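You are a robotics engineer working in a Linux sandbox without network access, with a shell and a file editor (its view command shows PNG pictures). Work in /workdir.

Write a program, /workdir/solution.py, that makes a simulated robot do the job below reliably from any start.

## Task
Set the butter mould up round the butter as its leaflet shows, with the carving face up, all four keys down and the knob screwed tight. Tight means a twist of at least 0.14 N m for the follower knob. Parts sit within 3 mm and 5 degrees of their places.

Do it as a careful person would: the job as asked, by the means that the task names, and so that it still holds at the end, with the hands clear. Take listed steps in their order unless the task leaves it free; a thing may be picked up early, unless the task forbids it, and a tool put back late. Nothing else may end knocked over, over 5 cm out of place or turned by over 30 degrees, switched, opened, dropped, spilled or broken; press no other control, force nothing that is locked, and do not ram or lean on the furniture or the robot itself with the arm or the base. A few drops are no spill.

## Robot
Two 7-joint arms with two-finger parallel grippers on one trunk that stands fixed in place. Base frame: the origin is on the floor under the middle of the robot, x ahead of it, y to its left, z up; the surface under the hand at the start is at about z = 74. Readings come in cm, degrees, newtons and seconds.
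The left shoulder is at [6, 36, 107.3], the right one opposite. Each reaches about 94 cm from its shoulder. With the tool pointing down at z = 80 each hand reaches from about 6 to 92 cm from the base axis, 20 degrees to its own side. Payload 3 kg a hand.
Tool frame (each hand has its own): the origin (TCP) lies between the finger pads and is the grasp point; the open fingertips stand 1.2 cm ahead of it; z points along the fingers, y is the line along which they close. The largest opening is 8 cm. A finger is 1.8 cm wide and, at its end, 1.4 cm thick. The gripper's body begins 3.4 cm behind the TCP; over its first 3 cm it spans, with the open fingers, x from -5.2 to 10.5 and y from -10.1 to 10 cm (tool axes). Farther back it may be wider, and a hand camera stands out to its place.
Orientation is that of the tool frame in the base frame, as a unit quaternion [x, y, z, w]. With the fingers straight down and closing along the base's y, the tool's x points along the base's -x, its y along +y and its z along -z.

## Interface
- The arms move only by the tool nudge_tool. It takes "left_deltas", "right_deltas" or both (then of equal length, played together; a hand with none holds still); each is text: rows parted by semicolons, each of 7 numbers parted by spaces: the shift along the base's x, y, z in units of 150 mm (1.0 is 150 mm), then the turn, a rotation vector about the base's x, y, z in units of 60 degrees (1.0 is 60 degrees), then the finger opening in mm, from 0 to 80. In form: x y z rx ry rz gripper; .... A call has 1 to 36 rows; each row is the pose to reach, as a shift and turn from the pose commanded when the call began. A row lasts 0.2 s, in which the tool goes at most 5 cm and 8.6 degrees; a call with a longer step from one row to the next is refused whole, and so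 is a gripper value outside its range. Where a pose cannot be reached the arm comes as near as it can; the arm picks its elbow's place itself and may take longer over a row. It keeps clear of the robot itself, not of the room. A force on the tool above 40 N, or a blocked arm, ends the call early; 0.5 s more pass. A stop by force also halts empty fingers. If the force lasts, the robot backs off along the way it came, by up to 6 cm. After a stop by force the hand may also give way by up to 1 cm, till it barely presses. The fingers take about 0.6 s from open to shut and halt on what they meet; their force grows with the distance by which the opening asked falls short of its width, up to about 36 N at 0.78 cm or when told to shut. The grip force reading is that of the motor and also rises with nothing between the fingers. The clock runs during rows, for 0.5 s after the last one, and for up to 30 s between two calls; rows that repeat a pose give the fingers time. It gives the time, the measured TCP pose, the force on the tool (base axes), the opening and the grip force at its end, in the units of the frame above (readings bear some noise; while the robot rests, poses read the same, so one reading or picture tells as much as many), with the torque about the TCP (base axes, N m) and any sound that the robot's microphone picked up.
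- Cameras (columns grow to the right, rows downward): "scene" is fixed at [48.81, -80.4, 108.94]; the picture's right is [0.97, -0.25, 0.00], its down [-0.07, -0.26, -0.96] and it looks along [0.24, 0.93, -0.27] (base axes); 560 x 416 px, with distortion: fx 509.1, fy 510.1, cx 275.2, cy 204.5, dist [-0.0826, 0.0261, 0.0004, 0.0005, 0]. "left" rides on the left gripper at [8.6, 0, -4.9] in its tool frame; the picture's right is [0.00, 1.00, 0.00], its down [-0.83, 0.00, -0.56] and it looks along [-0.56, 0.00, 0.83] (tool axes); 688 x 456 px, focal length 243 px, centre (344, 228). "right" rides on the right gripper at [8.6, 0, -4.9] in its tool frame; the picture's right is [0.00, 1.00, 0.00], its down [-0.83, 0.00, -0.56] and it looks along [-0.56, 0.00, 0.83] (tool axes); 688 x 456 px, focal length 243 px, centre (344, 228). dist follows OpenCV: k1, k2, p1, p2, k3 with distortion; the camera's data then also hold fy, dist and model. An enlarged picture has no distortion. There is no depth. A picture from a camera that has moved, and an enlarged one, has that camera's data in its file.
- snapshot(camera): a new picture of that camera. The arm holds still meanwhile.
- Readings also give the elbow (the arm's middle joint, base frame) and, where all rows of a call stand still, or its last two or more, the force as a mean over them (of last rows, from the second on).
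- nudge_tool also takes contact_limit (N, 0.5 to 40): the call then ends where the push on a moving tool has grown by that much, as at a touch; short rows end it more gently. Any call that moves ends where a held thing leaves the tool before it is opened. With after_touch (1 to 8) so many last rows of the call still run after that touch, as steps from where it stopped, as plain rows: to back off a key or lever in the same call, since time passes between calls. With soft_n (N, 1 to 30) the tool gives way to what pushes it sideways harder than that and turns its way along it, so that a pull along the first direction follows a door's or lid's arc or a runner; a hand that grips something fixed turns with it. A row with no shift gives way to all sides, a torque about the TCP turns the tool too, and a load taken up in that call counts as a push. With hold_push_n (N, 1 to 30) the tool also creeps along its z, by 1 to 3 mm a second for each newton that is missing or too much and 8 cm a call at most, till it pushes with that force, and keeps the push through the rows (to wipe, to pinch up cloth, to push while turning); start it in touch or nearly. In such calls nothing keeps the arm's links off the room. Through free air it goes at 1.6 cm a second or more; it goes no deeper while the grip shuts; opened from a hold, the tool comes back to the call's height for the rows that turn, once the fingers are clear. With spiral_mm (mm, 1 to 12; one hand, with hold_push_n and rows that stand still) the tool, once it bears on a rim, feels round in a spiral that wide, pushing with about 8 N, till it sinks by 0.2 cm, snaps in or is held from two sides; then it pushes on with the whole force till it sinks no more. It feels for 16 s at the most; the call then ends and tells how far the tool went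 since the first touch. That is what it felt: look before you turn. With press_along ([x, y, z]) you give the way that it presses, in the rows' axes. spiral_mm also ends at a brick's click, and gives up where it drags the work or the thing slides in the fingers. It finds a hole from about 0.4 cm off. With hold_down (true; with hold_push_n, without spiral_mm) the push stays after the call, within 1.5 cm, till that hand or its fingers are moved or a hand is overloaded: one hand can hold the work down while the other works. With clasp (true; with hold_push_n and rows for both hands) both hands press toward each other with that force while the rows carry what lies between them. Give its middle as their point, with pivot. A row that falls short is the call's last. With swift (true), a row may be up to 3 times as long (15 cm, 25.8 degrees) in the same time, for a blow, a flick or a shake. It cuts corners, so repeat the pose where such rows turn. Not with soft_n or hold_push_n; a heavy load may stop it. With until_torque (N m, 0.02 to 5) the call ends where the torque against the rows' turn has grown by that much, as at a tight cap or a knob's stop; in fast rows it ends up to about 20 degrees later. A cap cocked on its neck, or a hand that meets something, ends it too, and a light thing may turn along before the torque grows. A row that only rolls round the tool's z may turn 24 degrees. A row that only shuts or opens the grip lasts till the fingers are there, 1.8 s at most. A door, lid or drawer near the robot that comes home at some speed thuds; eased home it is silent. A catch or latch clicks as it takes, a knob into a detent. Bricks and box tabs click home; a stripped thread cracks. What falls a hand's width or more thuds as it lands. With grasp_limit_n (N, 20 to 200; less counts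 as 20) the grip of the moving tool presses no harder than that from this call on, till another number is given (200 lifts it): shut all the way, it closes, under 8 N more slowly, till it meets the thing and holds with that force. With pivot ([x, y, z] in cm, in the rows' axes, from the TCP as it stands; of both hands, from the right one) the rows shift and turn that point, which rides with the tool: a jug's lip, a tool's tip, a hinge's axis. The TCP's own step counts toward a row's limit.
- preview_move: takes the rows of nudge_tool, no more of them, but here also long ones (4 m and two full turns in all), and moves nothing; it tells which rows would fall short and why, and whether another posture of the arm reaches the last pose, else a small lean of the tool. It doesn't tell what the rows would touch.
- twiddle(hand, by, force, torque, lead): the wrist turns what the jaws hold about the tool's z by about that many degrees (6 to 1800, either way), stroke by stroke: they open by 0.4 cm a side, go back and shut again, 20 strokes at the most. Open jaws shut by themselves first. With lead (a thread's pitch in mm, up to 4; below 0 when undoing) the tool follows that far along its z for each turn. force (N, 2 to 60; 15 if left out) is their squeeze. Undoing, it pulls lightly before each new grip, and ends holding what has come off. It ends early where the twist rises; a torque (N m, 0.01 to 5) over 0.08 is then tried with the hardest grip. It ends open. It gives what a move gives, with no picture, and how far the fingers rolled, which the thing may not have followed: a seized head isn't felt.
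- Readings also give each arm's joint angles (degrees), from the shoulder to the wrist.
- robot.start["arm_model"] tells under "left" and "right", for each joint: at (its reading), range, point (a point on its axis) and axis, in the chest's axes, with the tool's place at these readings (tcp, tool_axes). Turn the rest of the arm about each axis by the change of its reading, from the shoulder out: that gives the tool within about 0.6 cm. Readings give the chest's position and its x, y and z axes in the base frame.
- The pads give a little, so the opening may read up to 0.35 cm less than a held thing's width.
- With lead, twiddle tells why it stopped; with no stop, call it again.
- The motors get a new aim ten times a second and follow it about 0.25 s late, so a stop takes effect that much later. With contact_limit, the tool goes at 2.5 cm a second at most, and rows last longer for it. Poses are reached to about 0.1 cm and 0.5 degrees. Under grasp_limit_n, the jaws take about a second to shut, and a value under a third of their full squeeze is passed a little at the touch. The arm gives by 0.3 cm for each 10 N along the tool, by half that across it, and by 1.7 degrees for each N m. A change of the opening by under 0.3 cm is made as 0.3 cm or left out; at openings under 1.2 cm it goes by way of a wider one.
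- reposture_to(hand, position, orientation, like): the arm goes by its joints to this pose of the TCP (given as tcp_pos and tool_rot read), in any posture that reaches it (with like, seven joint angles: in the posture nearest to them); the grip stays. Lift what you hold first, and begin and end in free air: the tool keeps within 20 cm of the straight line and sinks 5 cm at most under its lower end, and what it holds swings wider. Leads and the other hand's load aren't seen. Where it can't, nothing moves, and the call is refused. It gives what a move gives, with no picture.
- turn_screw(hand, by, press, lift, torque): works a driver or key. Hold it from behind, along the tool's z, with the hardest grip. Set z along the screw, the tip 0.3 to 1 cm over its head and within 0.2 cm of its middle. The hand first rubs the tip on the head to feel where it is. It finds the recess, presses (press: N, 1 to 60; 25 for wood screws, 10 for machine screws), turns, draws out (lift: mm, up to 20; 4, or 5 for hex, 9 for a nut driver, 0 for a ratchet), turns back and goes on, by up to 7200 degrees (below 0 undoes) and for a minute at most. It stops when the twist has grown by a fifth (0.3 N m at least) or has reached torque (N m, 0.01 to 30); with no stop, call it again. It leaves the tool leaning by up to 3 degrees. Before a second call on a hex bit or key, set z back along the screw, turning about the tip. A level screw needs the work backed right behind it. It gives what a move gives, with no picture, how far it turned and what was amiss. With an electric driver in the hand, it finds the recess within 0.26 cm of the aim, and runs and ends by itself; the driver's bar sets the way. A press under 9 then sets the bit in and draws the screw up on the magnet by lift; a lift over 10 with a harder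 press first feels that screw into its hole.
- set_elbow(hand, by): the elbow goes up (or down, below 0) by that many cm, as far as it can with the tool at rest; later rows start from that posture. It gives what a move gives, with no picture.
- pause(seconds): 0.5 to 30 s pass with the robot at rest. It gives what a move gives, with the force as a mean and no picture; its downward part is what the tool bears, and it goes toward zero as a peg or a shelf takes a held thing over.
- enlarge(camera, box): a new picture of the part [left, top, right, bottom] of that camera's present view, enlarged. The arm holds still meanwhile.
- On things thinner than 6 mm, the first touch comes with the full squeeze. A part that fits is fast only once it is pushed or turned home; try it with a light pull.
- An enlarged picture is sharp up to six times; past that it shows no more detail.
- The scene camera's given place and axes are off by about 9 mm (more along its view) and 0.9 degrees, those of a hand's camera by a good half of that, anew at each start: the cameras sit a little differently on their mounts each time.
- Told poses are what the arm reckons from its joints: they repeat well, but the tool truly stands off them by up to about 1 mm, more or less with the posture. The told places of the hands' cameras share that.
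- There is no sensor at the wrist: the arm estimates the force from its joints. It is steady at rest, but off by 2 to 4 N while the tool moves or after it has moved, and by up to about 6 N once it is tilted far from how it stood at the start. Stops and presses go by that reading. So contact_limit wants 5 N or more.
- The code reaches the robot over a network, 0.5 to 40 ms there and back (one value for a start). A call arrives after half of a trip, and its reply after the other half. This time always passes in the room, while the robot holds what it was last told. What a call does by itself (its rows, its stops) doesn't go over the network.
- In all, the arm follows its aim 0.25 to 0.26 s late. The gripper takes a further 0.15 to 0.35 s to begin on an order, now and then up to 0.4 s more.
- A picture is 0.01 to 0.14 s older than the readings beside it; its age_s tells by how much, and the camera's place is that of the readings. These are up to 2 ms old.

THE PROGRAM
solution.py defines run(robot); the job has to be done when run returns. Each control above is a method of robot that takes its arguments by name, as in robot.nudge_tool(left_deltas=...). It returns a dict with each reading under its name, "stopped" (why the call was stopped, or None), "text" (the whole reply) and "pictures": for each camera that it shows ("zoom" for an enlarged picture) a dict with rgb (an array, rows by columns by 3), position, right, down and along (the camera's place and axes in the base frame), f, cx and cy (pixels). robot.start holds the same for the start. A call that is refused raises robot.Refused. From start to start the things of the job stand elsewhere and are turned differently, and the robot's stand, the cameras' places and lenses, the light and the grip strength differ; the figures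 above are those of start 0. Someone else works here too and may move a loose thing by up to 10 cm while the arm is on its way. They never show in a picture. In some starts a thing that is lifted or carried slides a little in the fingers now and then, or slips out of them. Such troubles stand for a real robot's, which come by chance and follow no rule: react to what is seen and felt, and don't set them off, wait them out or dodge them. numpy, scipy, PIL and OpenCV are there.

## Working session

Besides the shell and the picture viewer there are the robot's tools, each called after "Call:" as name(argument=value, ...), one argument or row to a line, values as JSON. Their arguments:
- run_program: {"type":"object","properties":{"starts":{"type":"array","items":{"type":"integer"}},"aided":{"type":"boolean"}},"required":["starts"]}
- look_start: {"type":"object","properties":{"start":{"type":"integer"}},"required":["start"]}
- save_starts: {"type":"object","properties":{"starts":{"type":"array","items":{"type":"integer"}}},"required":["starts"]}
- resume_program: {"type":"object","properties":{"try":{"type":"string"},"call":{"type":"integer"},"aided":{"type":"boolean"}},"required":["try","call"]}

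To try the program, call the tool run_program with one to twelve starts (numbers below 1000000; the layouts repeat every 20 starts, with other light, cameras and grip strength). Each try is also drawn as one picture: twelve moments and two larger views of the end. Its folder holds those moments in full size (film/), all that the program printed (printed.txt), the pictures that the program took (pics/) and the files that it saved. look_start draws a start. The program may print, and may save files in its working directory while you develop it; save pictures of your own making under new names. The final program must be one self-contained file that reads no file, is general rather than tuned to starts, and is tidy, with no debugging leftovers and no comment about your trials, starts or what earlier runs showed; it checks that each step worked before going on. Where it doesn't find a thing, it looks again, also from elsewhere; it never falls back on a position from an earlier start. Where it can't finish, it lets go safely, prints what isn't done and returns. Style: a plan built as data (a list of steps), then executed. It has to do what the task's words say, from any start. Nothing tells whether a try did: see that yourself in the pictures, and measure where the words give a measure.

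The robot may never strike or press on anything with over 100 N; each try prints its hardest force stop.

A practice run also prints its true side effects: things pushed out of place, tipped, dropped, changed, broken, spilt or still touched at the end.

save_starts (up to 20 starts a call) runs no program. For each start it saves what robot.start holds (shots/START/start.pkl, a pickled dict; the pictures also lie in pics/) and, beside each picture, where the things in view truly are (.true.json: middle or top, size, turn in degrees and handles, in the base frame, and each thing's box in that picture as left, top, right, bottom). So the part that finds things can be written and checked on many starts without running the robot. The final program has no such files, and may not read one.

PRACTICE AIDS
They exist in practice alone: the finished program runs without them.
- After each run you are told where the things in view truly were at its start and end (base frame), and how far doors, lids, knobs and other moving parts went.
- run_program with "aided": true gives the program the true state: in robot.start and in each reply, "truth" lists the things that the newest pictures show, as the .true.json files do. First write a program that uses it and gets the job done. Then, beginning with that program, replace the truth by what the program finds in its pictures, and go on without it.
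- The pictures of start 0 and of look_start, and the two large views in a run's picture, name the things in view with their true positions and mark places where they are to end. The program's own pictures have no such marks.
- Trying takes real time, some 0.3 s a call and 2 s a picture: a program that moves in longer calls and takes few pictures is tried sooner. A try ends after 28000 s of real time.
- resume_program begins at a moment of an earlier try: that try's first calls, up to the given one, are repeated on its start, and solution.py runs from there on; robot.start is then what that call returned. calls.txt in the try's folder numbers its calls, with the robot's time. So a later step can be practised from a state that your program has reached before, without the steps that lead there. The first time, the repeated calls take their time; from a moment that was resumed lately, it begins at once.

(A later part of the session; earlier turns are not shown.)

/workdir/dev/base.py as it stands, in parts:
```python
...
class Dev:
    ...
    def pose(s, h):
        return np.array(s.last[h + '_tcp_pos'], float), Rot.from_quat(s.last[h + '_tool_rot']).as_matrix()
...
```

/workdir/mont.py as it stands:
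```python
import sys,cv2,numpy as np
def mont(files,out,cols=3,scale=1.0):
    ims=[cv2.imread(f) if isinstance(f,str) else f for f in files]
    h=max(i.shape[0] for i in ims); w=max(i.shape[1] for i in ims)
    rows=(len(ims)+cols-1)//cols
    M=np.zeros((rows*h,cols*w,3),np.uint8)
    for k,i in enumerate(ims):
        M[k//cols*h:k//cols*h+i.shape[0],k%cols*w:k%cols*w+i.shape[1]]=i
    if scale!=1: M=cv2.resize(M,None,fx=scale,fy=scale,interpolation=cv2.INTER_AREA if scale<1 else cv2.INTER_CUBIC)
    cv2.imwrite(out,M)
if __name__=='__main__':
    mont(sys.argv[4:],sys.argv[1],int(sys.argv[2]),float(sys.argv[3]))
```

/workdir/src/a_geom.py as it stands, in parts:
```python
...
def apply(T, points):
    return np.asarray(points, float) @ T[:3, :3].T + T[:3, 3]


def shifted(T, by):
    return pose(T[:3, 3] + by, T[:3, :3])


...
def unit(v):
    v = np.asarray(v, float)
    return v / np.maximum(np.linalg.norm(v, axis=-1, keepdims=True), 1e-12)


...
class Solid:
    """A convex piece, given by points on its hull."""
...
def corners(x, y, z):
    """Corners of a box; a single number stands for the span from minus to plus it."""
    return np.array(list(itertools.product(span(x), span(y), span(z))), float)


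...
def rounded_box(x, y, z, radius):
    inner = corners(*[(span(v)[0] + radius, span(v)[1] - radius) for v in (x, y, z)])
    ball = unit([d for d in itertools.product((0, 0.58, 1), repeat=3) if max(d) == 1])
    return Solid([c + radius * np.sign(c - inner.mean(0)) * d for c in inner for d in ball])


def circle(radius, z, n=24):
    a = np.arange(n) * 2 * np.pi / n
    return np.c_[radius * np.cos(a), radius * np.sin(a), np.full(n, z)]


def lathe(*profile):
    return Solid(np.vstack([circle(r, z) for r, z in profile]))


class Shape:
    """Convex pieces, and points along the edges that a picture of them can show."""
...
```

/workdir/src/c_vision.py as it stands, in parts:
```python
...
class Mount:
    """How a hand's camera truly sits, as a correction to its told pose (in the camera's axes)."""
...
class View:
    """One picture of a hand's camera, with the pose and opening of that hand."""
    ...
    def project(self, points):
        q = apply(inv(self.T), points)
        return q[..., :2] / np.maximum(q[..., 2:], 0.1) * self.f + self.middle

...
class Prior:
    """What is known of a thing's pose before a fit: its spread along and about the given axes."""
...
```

View /workdir/v/a.png

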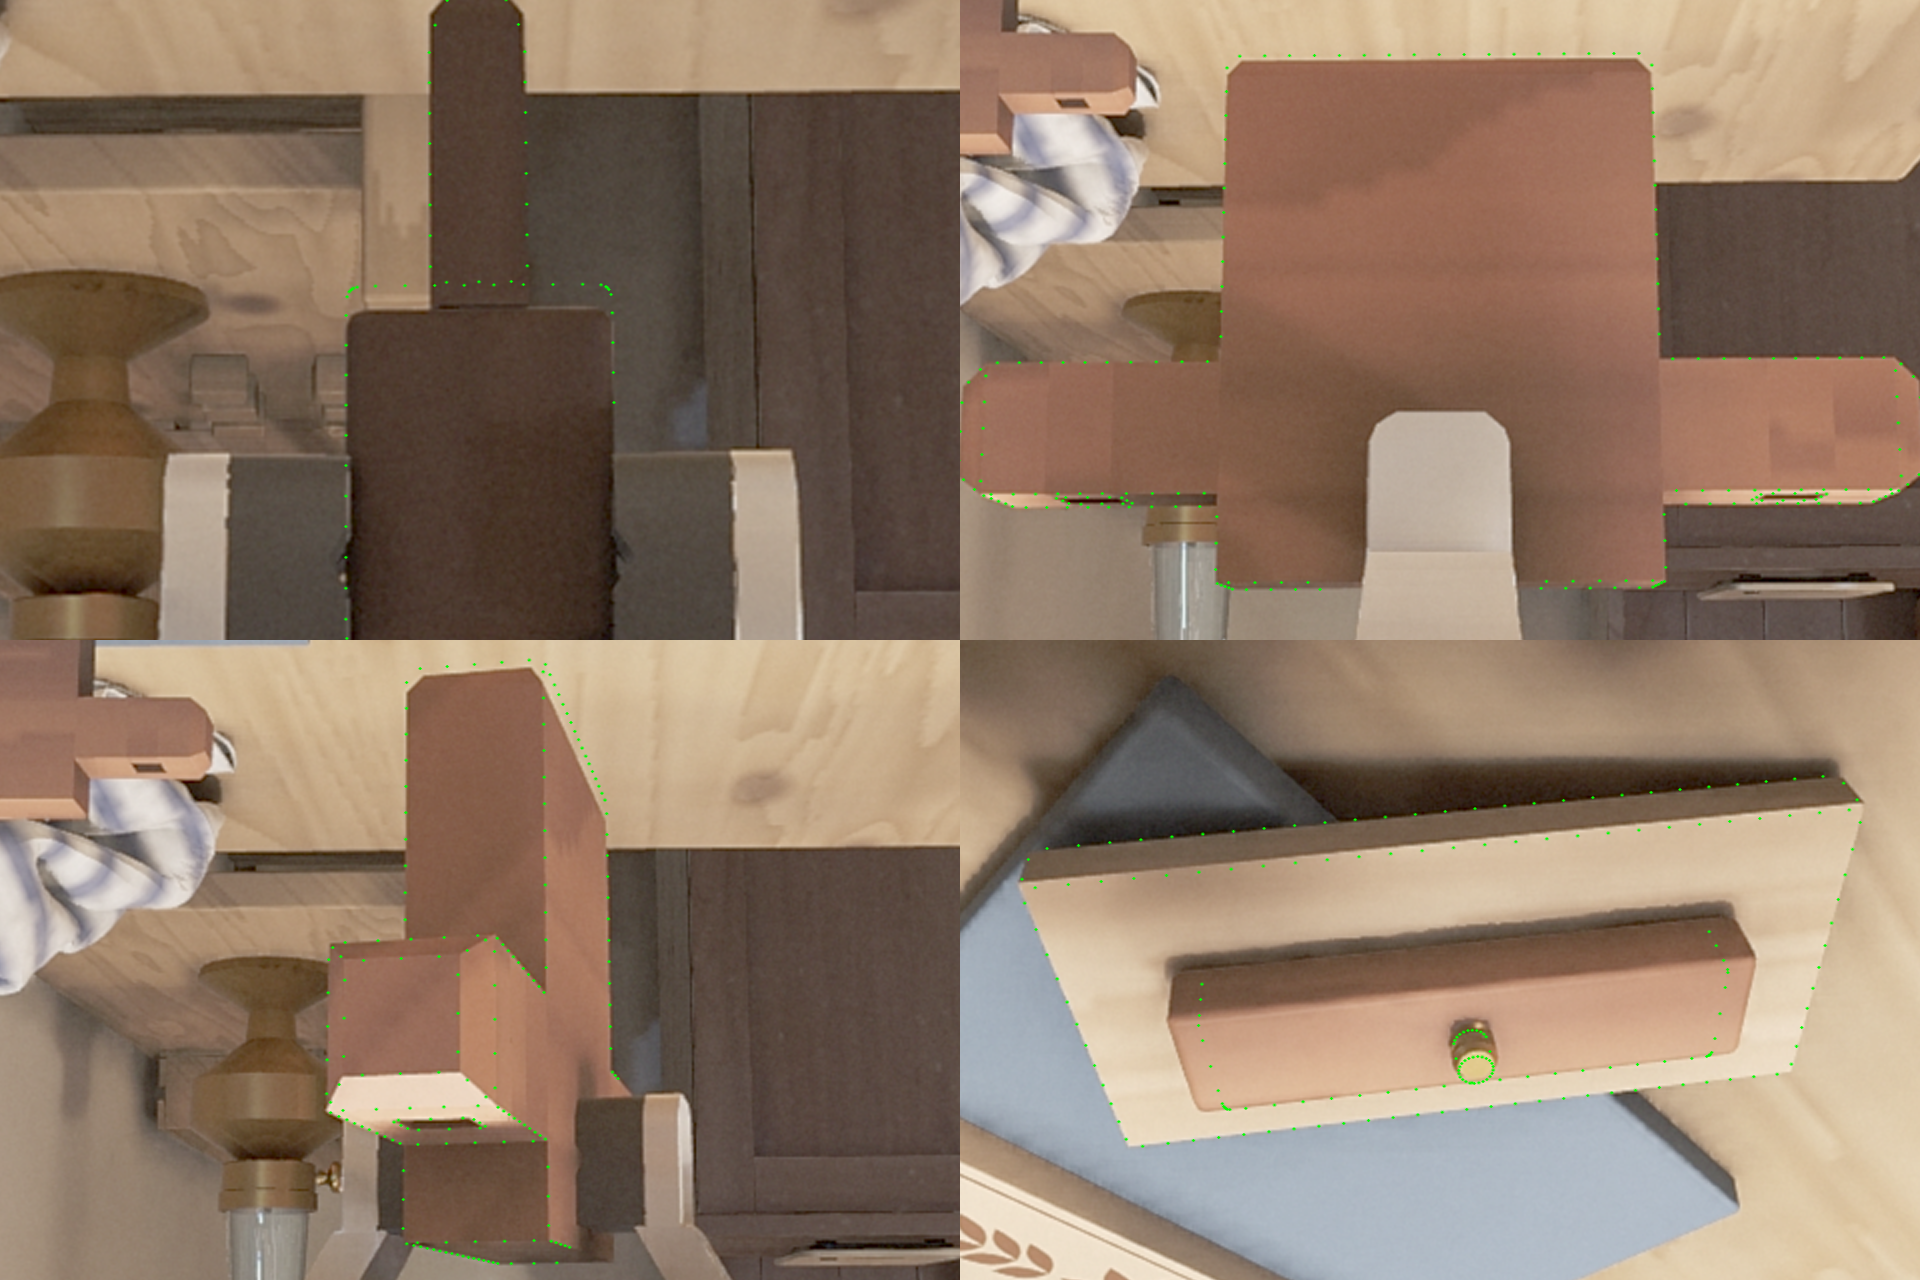

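```bash
cd /workdir; cat > src/b_parts.py <<'E'


# ---------------------------------------------------------------- the parts
# Each has its origin in the middle of its foot and its x along the mould's length.

def sole_shape():
    solids = [box(12, 9.2, (0, 1.8)), box(6.98, 3.01, (1.8, 2.5))]
    for s in (-1, 1):
        solids += [box(12, (3.01 * s, 9.2 * s), (1.8, 2.8)), box((8.82 * s, 12 * s), 3.01, (1.8, 2.8))]
    return Shape(solids, 0.6)


def end_shape():
    solids = [Solid(np.vstack([corners(0.9, 3.0, (0.2, 7.4)), corners(0.7, 2.8, (0, 0.2))]))]
    z = (4.4, 6.2)
    for s in (-1, 1):
        solids += [box(0.9, (3.0 * s, 4.47 * s), z), box((0.42 * s, 0.9 * s), (4.47, 5.31), z),
                   box((0.42 * s, 0.9 * s), (-4.47, -5.31), z),
                   Solid(np.vstack([corners(0.9, (5.31 * s, 6.2 * s), z), corners(0.6, (6.2 * s, 6.6 * s), (4.7, 5.9))]))]
    return Shape(solids, 0.35)


def side_shape():
    z = (3.3, 5.3)
    solids = [box(10.8, 0.7, (0, z[0])), box(10.8, 0.7, (z[1], 6.4)), box(6.9, 0.7, z)]
    solids += [box((8.9 * s, 10.8 * s), 0.7, z) for s in (-1, 1)]
    return Shape(solids, 0.5)


def key_shape():
    shaft = Solid(np.vstack([corners(0.4, 0.4, (0.25, 2.8)), corners(0.2, 0.2, (0, 0.25))]))
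    return Shape([shaft, rounded_box(1.1, 0.4, (2.8, 5.6), 0.12)], 0.25)


def plate_shape():
    return Shape([box(6.9, 2.9, (0, 1.2))], 0.5)


def butter_shape():
    return Shape([rounded_box(6.5, 2.7, (0, 4.2), 0.3)], 0.5)


def follower_shape():
    return Shape([box(6.85, 2.9, (0, 1.2)), rounded_box(5.0, 1.0, (1.0, 2.6), 0.15), lathe((0.3, 2.6), (0.3, 3.3))], 0.5)


def knob_shape():
    solids = [lathe((1.05, 0), (1.2, 0.15), (1.2, 1.0)), lathe((1.2, 1.0), (1.0, 1.6)),
              lathe((1.0, 1.6), (1.7, 2.4), (1.8, 3.4), (1.5, 4.1), (0.8, 4.4))]
    return Shape(solids, 0.3)


SHAPES = {"sole": sole_shape(), "end": end_shape(), "side": side_shape(), "key": key_shape(),
          "plate": plate_shape(), "butter": butter_shape(), "follower": follower_shape(), "knob": knob_shape(),
          "rack": Shape([box(12.5, 14.5, (0, 1.8))], 0.8), "board": Shape([box(9, 14.5, (0, 1.2))], 0.8)}
FINGER = Shape([box(1.1, (-0.1, 1.6), (-1.0, 1.3)),
                Solid(np.vstack([corners(1.2, (0, 1.7), (-1.2, -0.9)), corners(1.5, (0.2, 2.9), (-4.0, -2.6))]))], 0.7)


class Thing:
    def __init__(self, kind, T):
        self.kind, self.shape, self.T = kind, SHAPES[kind], T

    @property
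    def p(self):
        return self.T[:3, 3]
E
cat > dev/m3.py <<'E'
exec(open('/workdir/dev/vt.py').read())
obs=pickle.load(open('/tmp/obs.pkl','rb'))
V=[]
for v,t,o in obs:
    if v not in V: V.append(v)
th=obs[0][2]
for t in th: t.shape=SHAPES[t.kind]
kv=[v for v in V if v.tag in('keyz','endz') and v.hand=='left']
best=None
for yaw in range(0,360,45):
    k=Thing('knob',pose((0,0,0),rot(Z,yaw)@rot(Y,85))); k.T[:3,3]=np.array([60.2,16.2,77.6])-k.T[:3,2]*2.2
    s=fit(kv,{k:Prior(k.T,1,20)},th[:-3],(0.6,0.4,0.2,0.1))[k]
    if best is None or s[0]>best[0]: best=(s[0],k); print(yaw,s,k.p,k.T[:3,2])
k=best[1]
def rect(v,T,ex,ey,xr,yr,s,gain=1.5,grid=0.5):
    xs=np.arange(xr[0],xr[1],1/s); ys=np.arange(yr[0],yr[1],1/s)
    P=T[:3,3]+xs[None,:,None]*ex+ys[:,None,None]*ey
    p=v.project(P).astype(np.float32)
    im=cv2.remap(v.rgb[...,::-1].copy(),p[...,0],p[...,1],cv2.INTER_CUBIC); im=(255*(im/255.)**(1/gain)).astype(np.uint8)
    for x in np.arange(np.ceil(xr[0]/grid)*grid,xr[1],grid):
        for y in np.arange(np.ceil(yr[0]/grid)*grid,yr[1],grid):
            cv2.circle(im,(int(round((x-xr[0])*s)),int(round((y-yr[0])*s))),3 if x==0 or y==0 else 1,(0,255,0) if x%1==0 and y%1==0 else (255,255,0),-1)
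    return im
v=kv[-1]; a=k.T[:3,2]; e=unit(np.cross(a,apply(k.T,[0,0,2.2])-v.T[:3,3]))
print('view angle',np.degrees(np.arccos(a@unit(apply(k.T,[0,0,2.2])-v.T[:3,3]))))
ims=[rect(v,k.T,a,e,(-1,6),(-2.4,2.4),130)]
v=kv[-2]; e=unit(np.cross(a,apply(k.T,[0,0,2.2])-v.T[:3,3]))
ims.append(rect(v,k.T,k.T[:3,0],k.T[:3,1],(-3.5,3.5),(-2.4,2.4),130))
pl=[t for t in th if t.kind=='plate'][0]; v=[v for v in V if v.tag=='platez'][0]
ims.append(rect(v,shifted(pl.T,[0,0,1.16]),pl.T[:3,0],pl.T[:3,1],(-7.5,7.5),(-5,5),60))
fo=[t for t in th if t.kind=='follower'][0]; v=[v for v in V if v.tag=='folz'][1]
ims.append(rect(v,fo.T,fo.T[:3,0],fo.T[:3,2],(-2,2),(1.5,4.2),220))
mont(ims,'v/a.png',2)
E
python3 dev/m3.py
```

```text
0 (np.float64(0.22819612911109222), np.float64(420.40501201654)) [57.756 16.596 77.79 ] [ 0.996  0.064 -0.068]
45 (np.float64(0.44037863676341665), np.float64(388.97891666040675)) [58.995 14.477 77.564] [0.433 0.901 0.036]
90 (np.float64(0.6711953372109336), np.float64(382.1264084223772)) [59.543 14.274 77.899] [ 0.263  0.962 -0.07 ]
view angle 84.02539027823498
```

View /workdir/v/a.png

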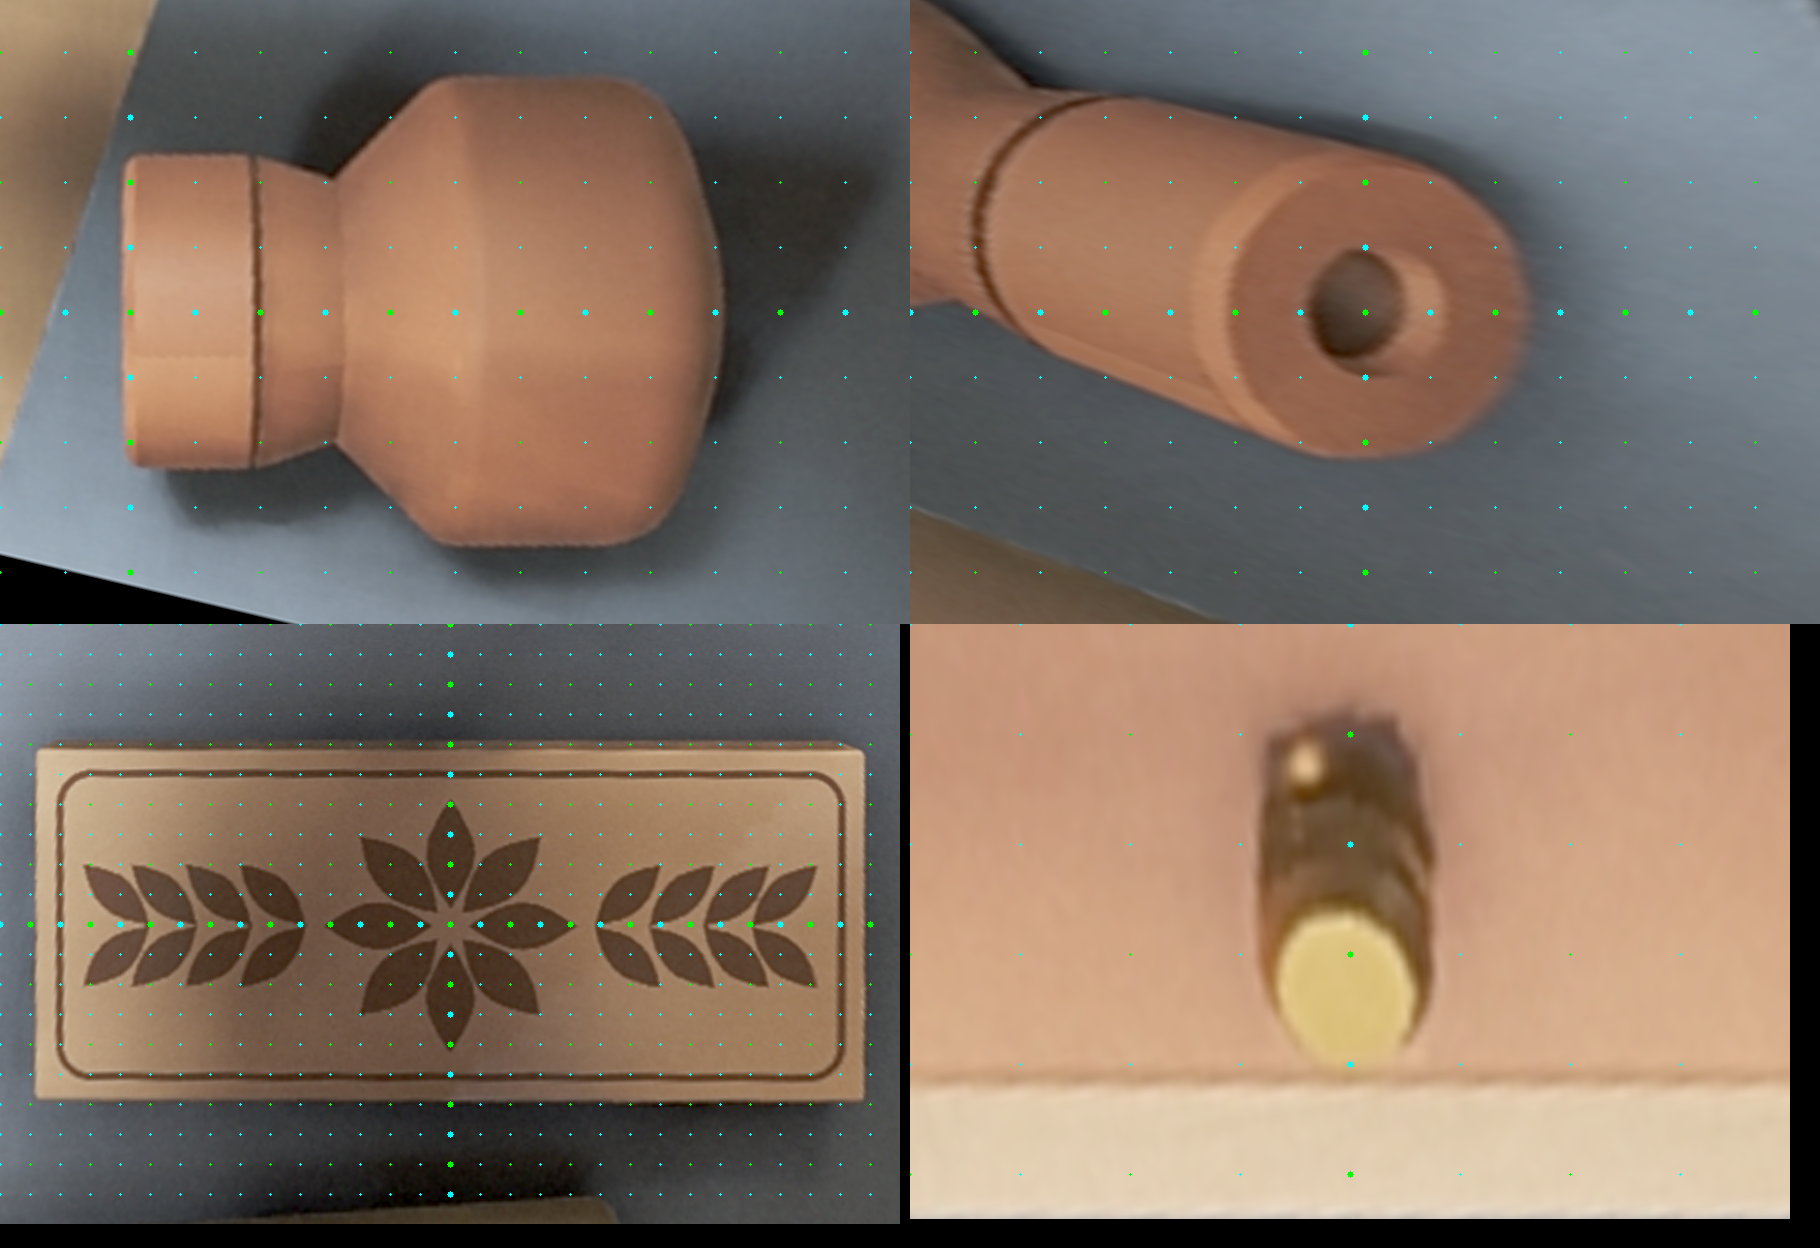

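```bash
cd /workdir; python3 - <<'E'
s=open('src/b_parts.py').read()
s=s.replace('''def plate_shape():
    return Shape([box(6.9, 2.9, (0, 1.2))], 0.5)
''','''def plate_shape():
    def leaf(stalk, tip, width):
        a, b = np.r_[stalk, 1.16], np.r_[tip, 1.16]
        aside = width * unit(np.cross(Z, b - a))
        sides = ((0, 0), (0.3, 0.9), (0.62, 0.95), (1, 0), (0.62, -0.95), (0.3, -0.9))
        return np.array([a + (b - a) * u + aside * v for u, v in sides]), Z

    marks = [leaf(0.35 * d, 2.1 * d, 0.4) for d in circle(1, 0, 8)[:, :2]]
    marks += [leaf((s * x, 0), (s * (x + 1.05), t * 1.03), 0.31)
              for x in (2.45, 3.33, 4.2, 5.08) for s in (-1, 1) for t in (-1, 1)]
    return Shape([box(6.9, 2.9, (0, 1.15))], 0.5, marks)
''')
s=s.replace('''    return Shape([box(6.85, 2.9, (0, 1.2)), rounded_box(5.0, 1.0, (1.0, 2.6), 0.15), lathe((0.3, 2.6), (0.3, 3.3))], 0.5)''','''    stud = lathe((0.4, 2.4), (0.4, 3.2), (0.3, 3.3))
    return Shape([box(6.85, 2.9, (0, 1.2)), rounded_box(5.0, 1.0, (0.9, 2.4), 0.2), stud], 0.5)''')
s=s.replace('''    solids = [lathe((1.05, 0), (1.2, 0.15), (1.2, 1.0)), lathe((1.2, 1.0), (1.0, 1.6)),
              lathe((1.0, 1.6), (1.7, 2.4), (1.8, 3.4), (1.5, 4.1), (0.8, 4.4))]
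    return Shape(solids, 0.3)''','''    foot = lathe((1.1, 0), (1.2, 0.1), (1.2, 1.0), (1.02, 1.6))
    head = lathe((1.02, 1.6), (1.72, 2.3), (1.8, 2.5), (1.78, 3.7), (1.6, 4.05), (1.25, 4.25), (0.5, 4.4))
    return Shape([foot, head], 0.3, [(circle(0.48, 0, 12), -Z)])''')
open('src/b_parts.py','w').write(s)
E
python3 dev/m2.py | tail -9
cat > dev/m4.py <<'E'
exec(open('/workdir/dev/vt.py').read())
def start_views(s):
    d=pickle.load(open(f'/workdir/shots/{s}/start.pkl','rb'))
    return [View(d['pictures'][h],Mount(),pose(d[h+'_tcp_pos'],Rotation.from_quat(d[h+'_tool_rot']).as_matrix()),8) for h in('left','right')]
ims=[]
for s in (0,3,9,12,14,17):
    v=start_views(s)[1 if s!=14 else 0]
    c=np.log(cv2.GaussianBlur(v.rgb.astype(np.float32),(0,0),1.0)+4)
    rg=c[...,0]-c[...,1]; gb=c[...,1]-c[...,2]
    ims+=[v.rgb[:330,:,::-1],cv2.applyColorMap(np.clip((rg+0.1)*255/0.9,0,255).astype(np.uint8),cv2.COLORMAP_TURBO)[:330],cv2.applyColorMap(np.clip((rg-0.6*gb+0.4)*255/0.9,0,255).astype(np.uint8),cv2.COLORMAP_TURBO)[:330]]
mont(ims,'v/a.png',3,0.8)
E
python3 dev/m4.py
```

```text
sole x 6.98+0.001(0.006); x 8.82+0.003(0.006); x 12.00+0.005(0.005); y 3.01-0.010(0.004); y 9.20+0.003(0.004); z 0.00-0.048(0.014); z 1.80+0.064(0.013); z 2.50-0.001(0.011); z 2.80-0.001(0.007)
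end x 0.42+0.001(0.005); x 0.60+0.016(0.009); x 0.70+0.006(0.052); x 0.90+0.007(0.002); y 2.80+0.001(0.047); y 3.00-0.000(0.003); y 4.47+0.004(0.006); y 5.31+0.006(0.006); y 6.20-0.002(0.006); y 6.60-0.006(0.005); z 0.00+0.004(0.024); z 0.20-0.090(0.009); z 4.40-0.002(0.006); z 4.70-0.024(0.014); z 5.90+0.010(0.009); z 6.20+0.004(0.005); z 7.40-0.001(0.005)
side x 6.90-0.009(0.006); x 8.90-0.008(0.007); x 10.80-0.015(0.005); y 0.70+0.016(0.003); z 0.00+0.011(0.006); z 3.30-0.018(0.007); z 5.30+0.042(0.010); z 6.40+0.002(0.004)
key x 0.20-0.003(0.066); x 0.40+0.002(0.003); xround 1.00-0.018(0.003); y 0.20-0.000(0.065); y 0.40-0.003(0.003); yround 0.50-0.024(0.003); z 0.00-0.004(0.027); z 0.25+0.006(0.018); z 2.80-0.013(0.010); zround 3.00+0.018(0.008); zround 5.00+0.030(0.050); zround 6.00+0.021(0.007)
plate x 0.37+0.009(0.015); x 6.90+0.017(0.006); y 0.37+0.006(0.014); y 2.90+0.027(0.004); z 0.00+0.021(0.010); z 1.15-0.038(0.009); z 1.16-0.005(0.021)
butter xround 6.00+0.002(0.100); xround 6.50+0.008(0.009); yround 2.50-0.017(0.009); zround 0.00+0.014(0.018); zround 4.00-0.026(0.017)
follower x 6.85+0.009(0.007); xround 0.00+0.020(0.078); xround 0.50-0.009(0.022); xround 5.00+0.010(0.012); y 2.90+0.012(0.005); yround 0.00+0.013(0.094); yround 0.50-0.001(0.031); yround 1.00+0.071(0.013); z 0.00+0.055(0.020); z 1.20-0.036(0.015); zround 2.00+0.133(0.023)
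rack x 12.50+0.006(0.006); y 14.50+0.001(0.008); z 0.00+0.106(0.021); z 1.80-0.009(0.012)
board x 9.00-0.008(0.006); y 14.50-0.004(0.009); z 0.00+0.200(0.014); z 1.20-0.002(0.009)
```

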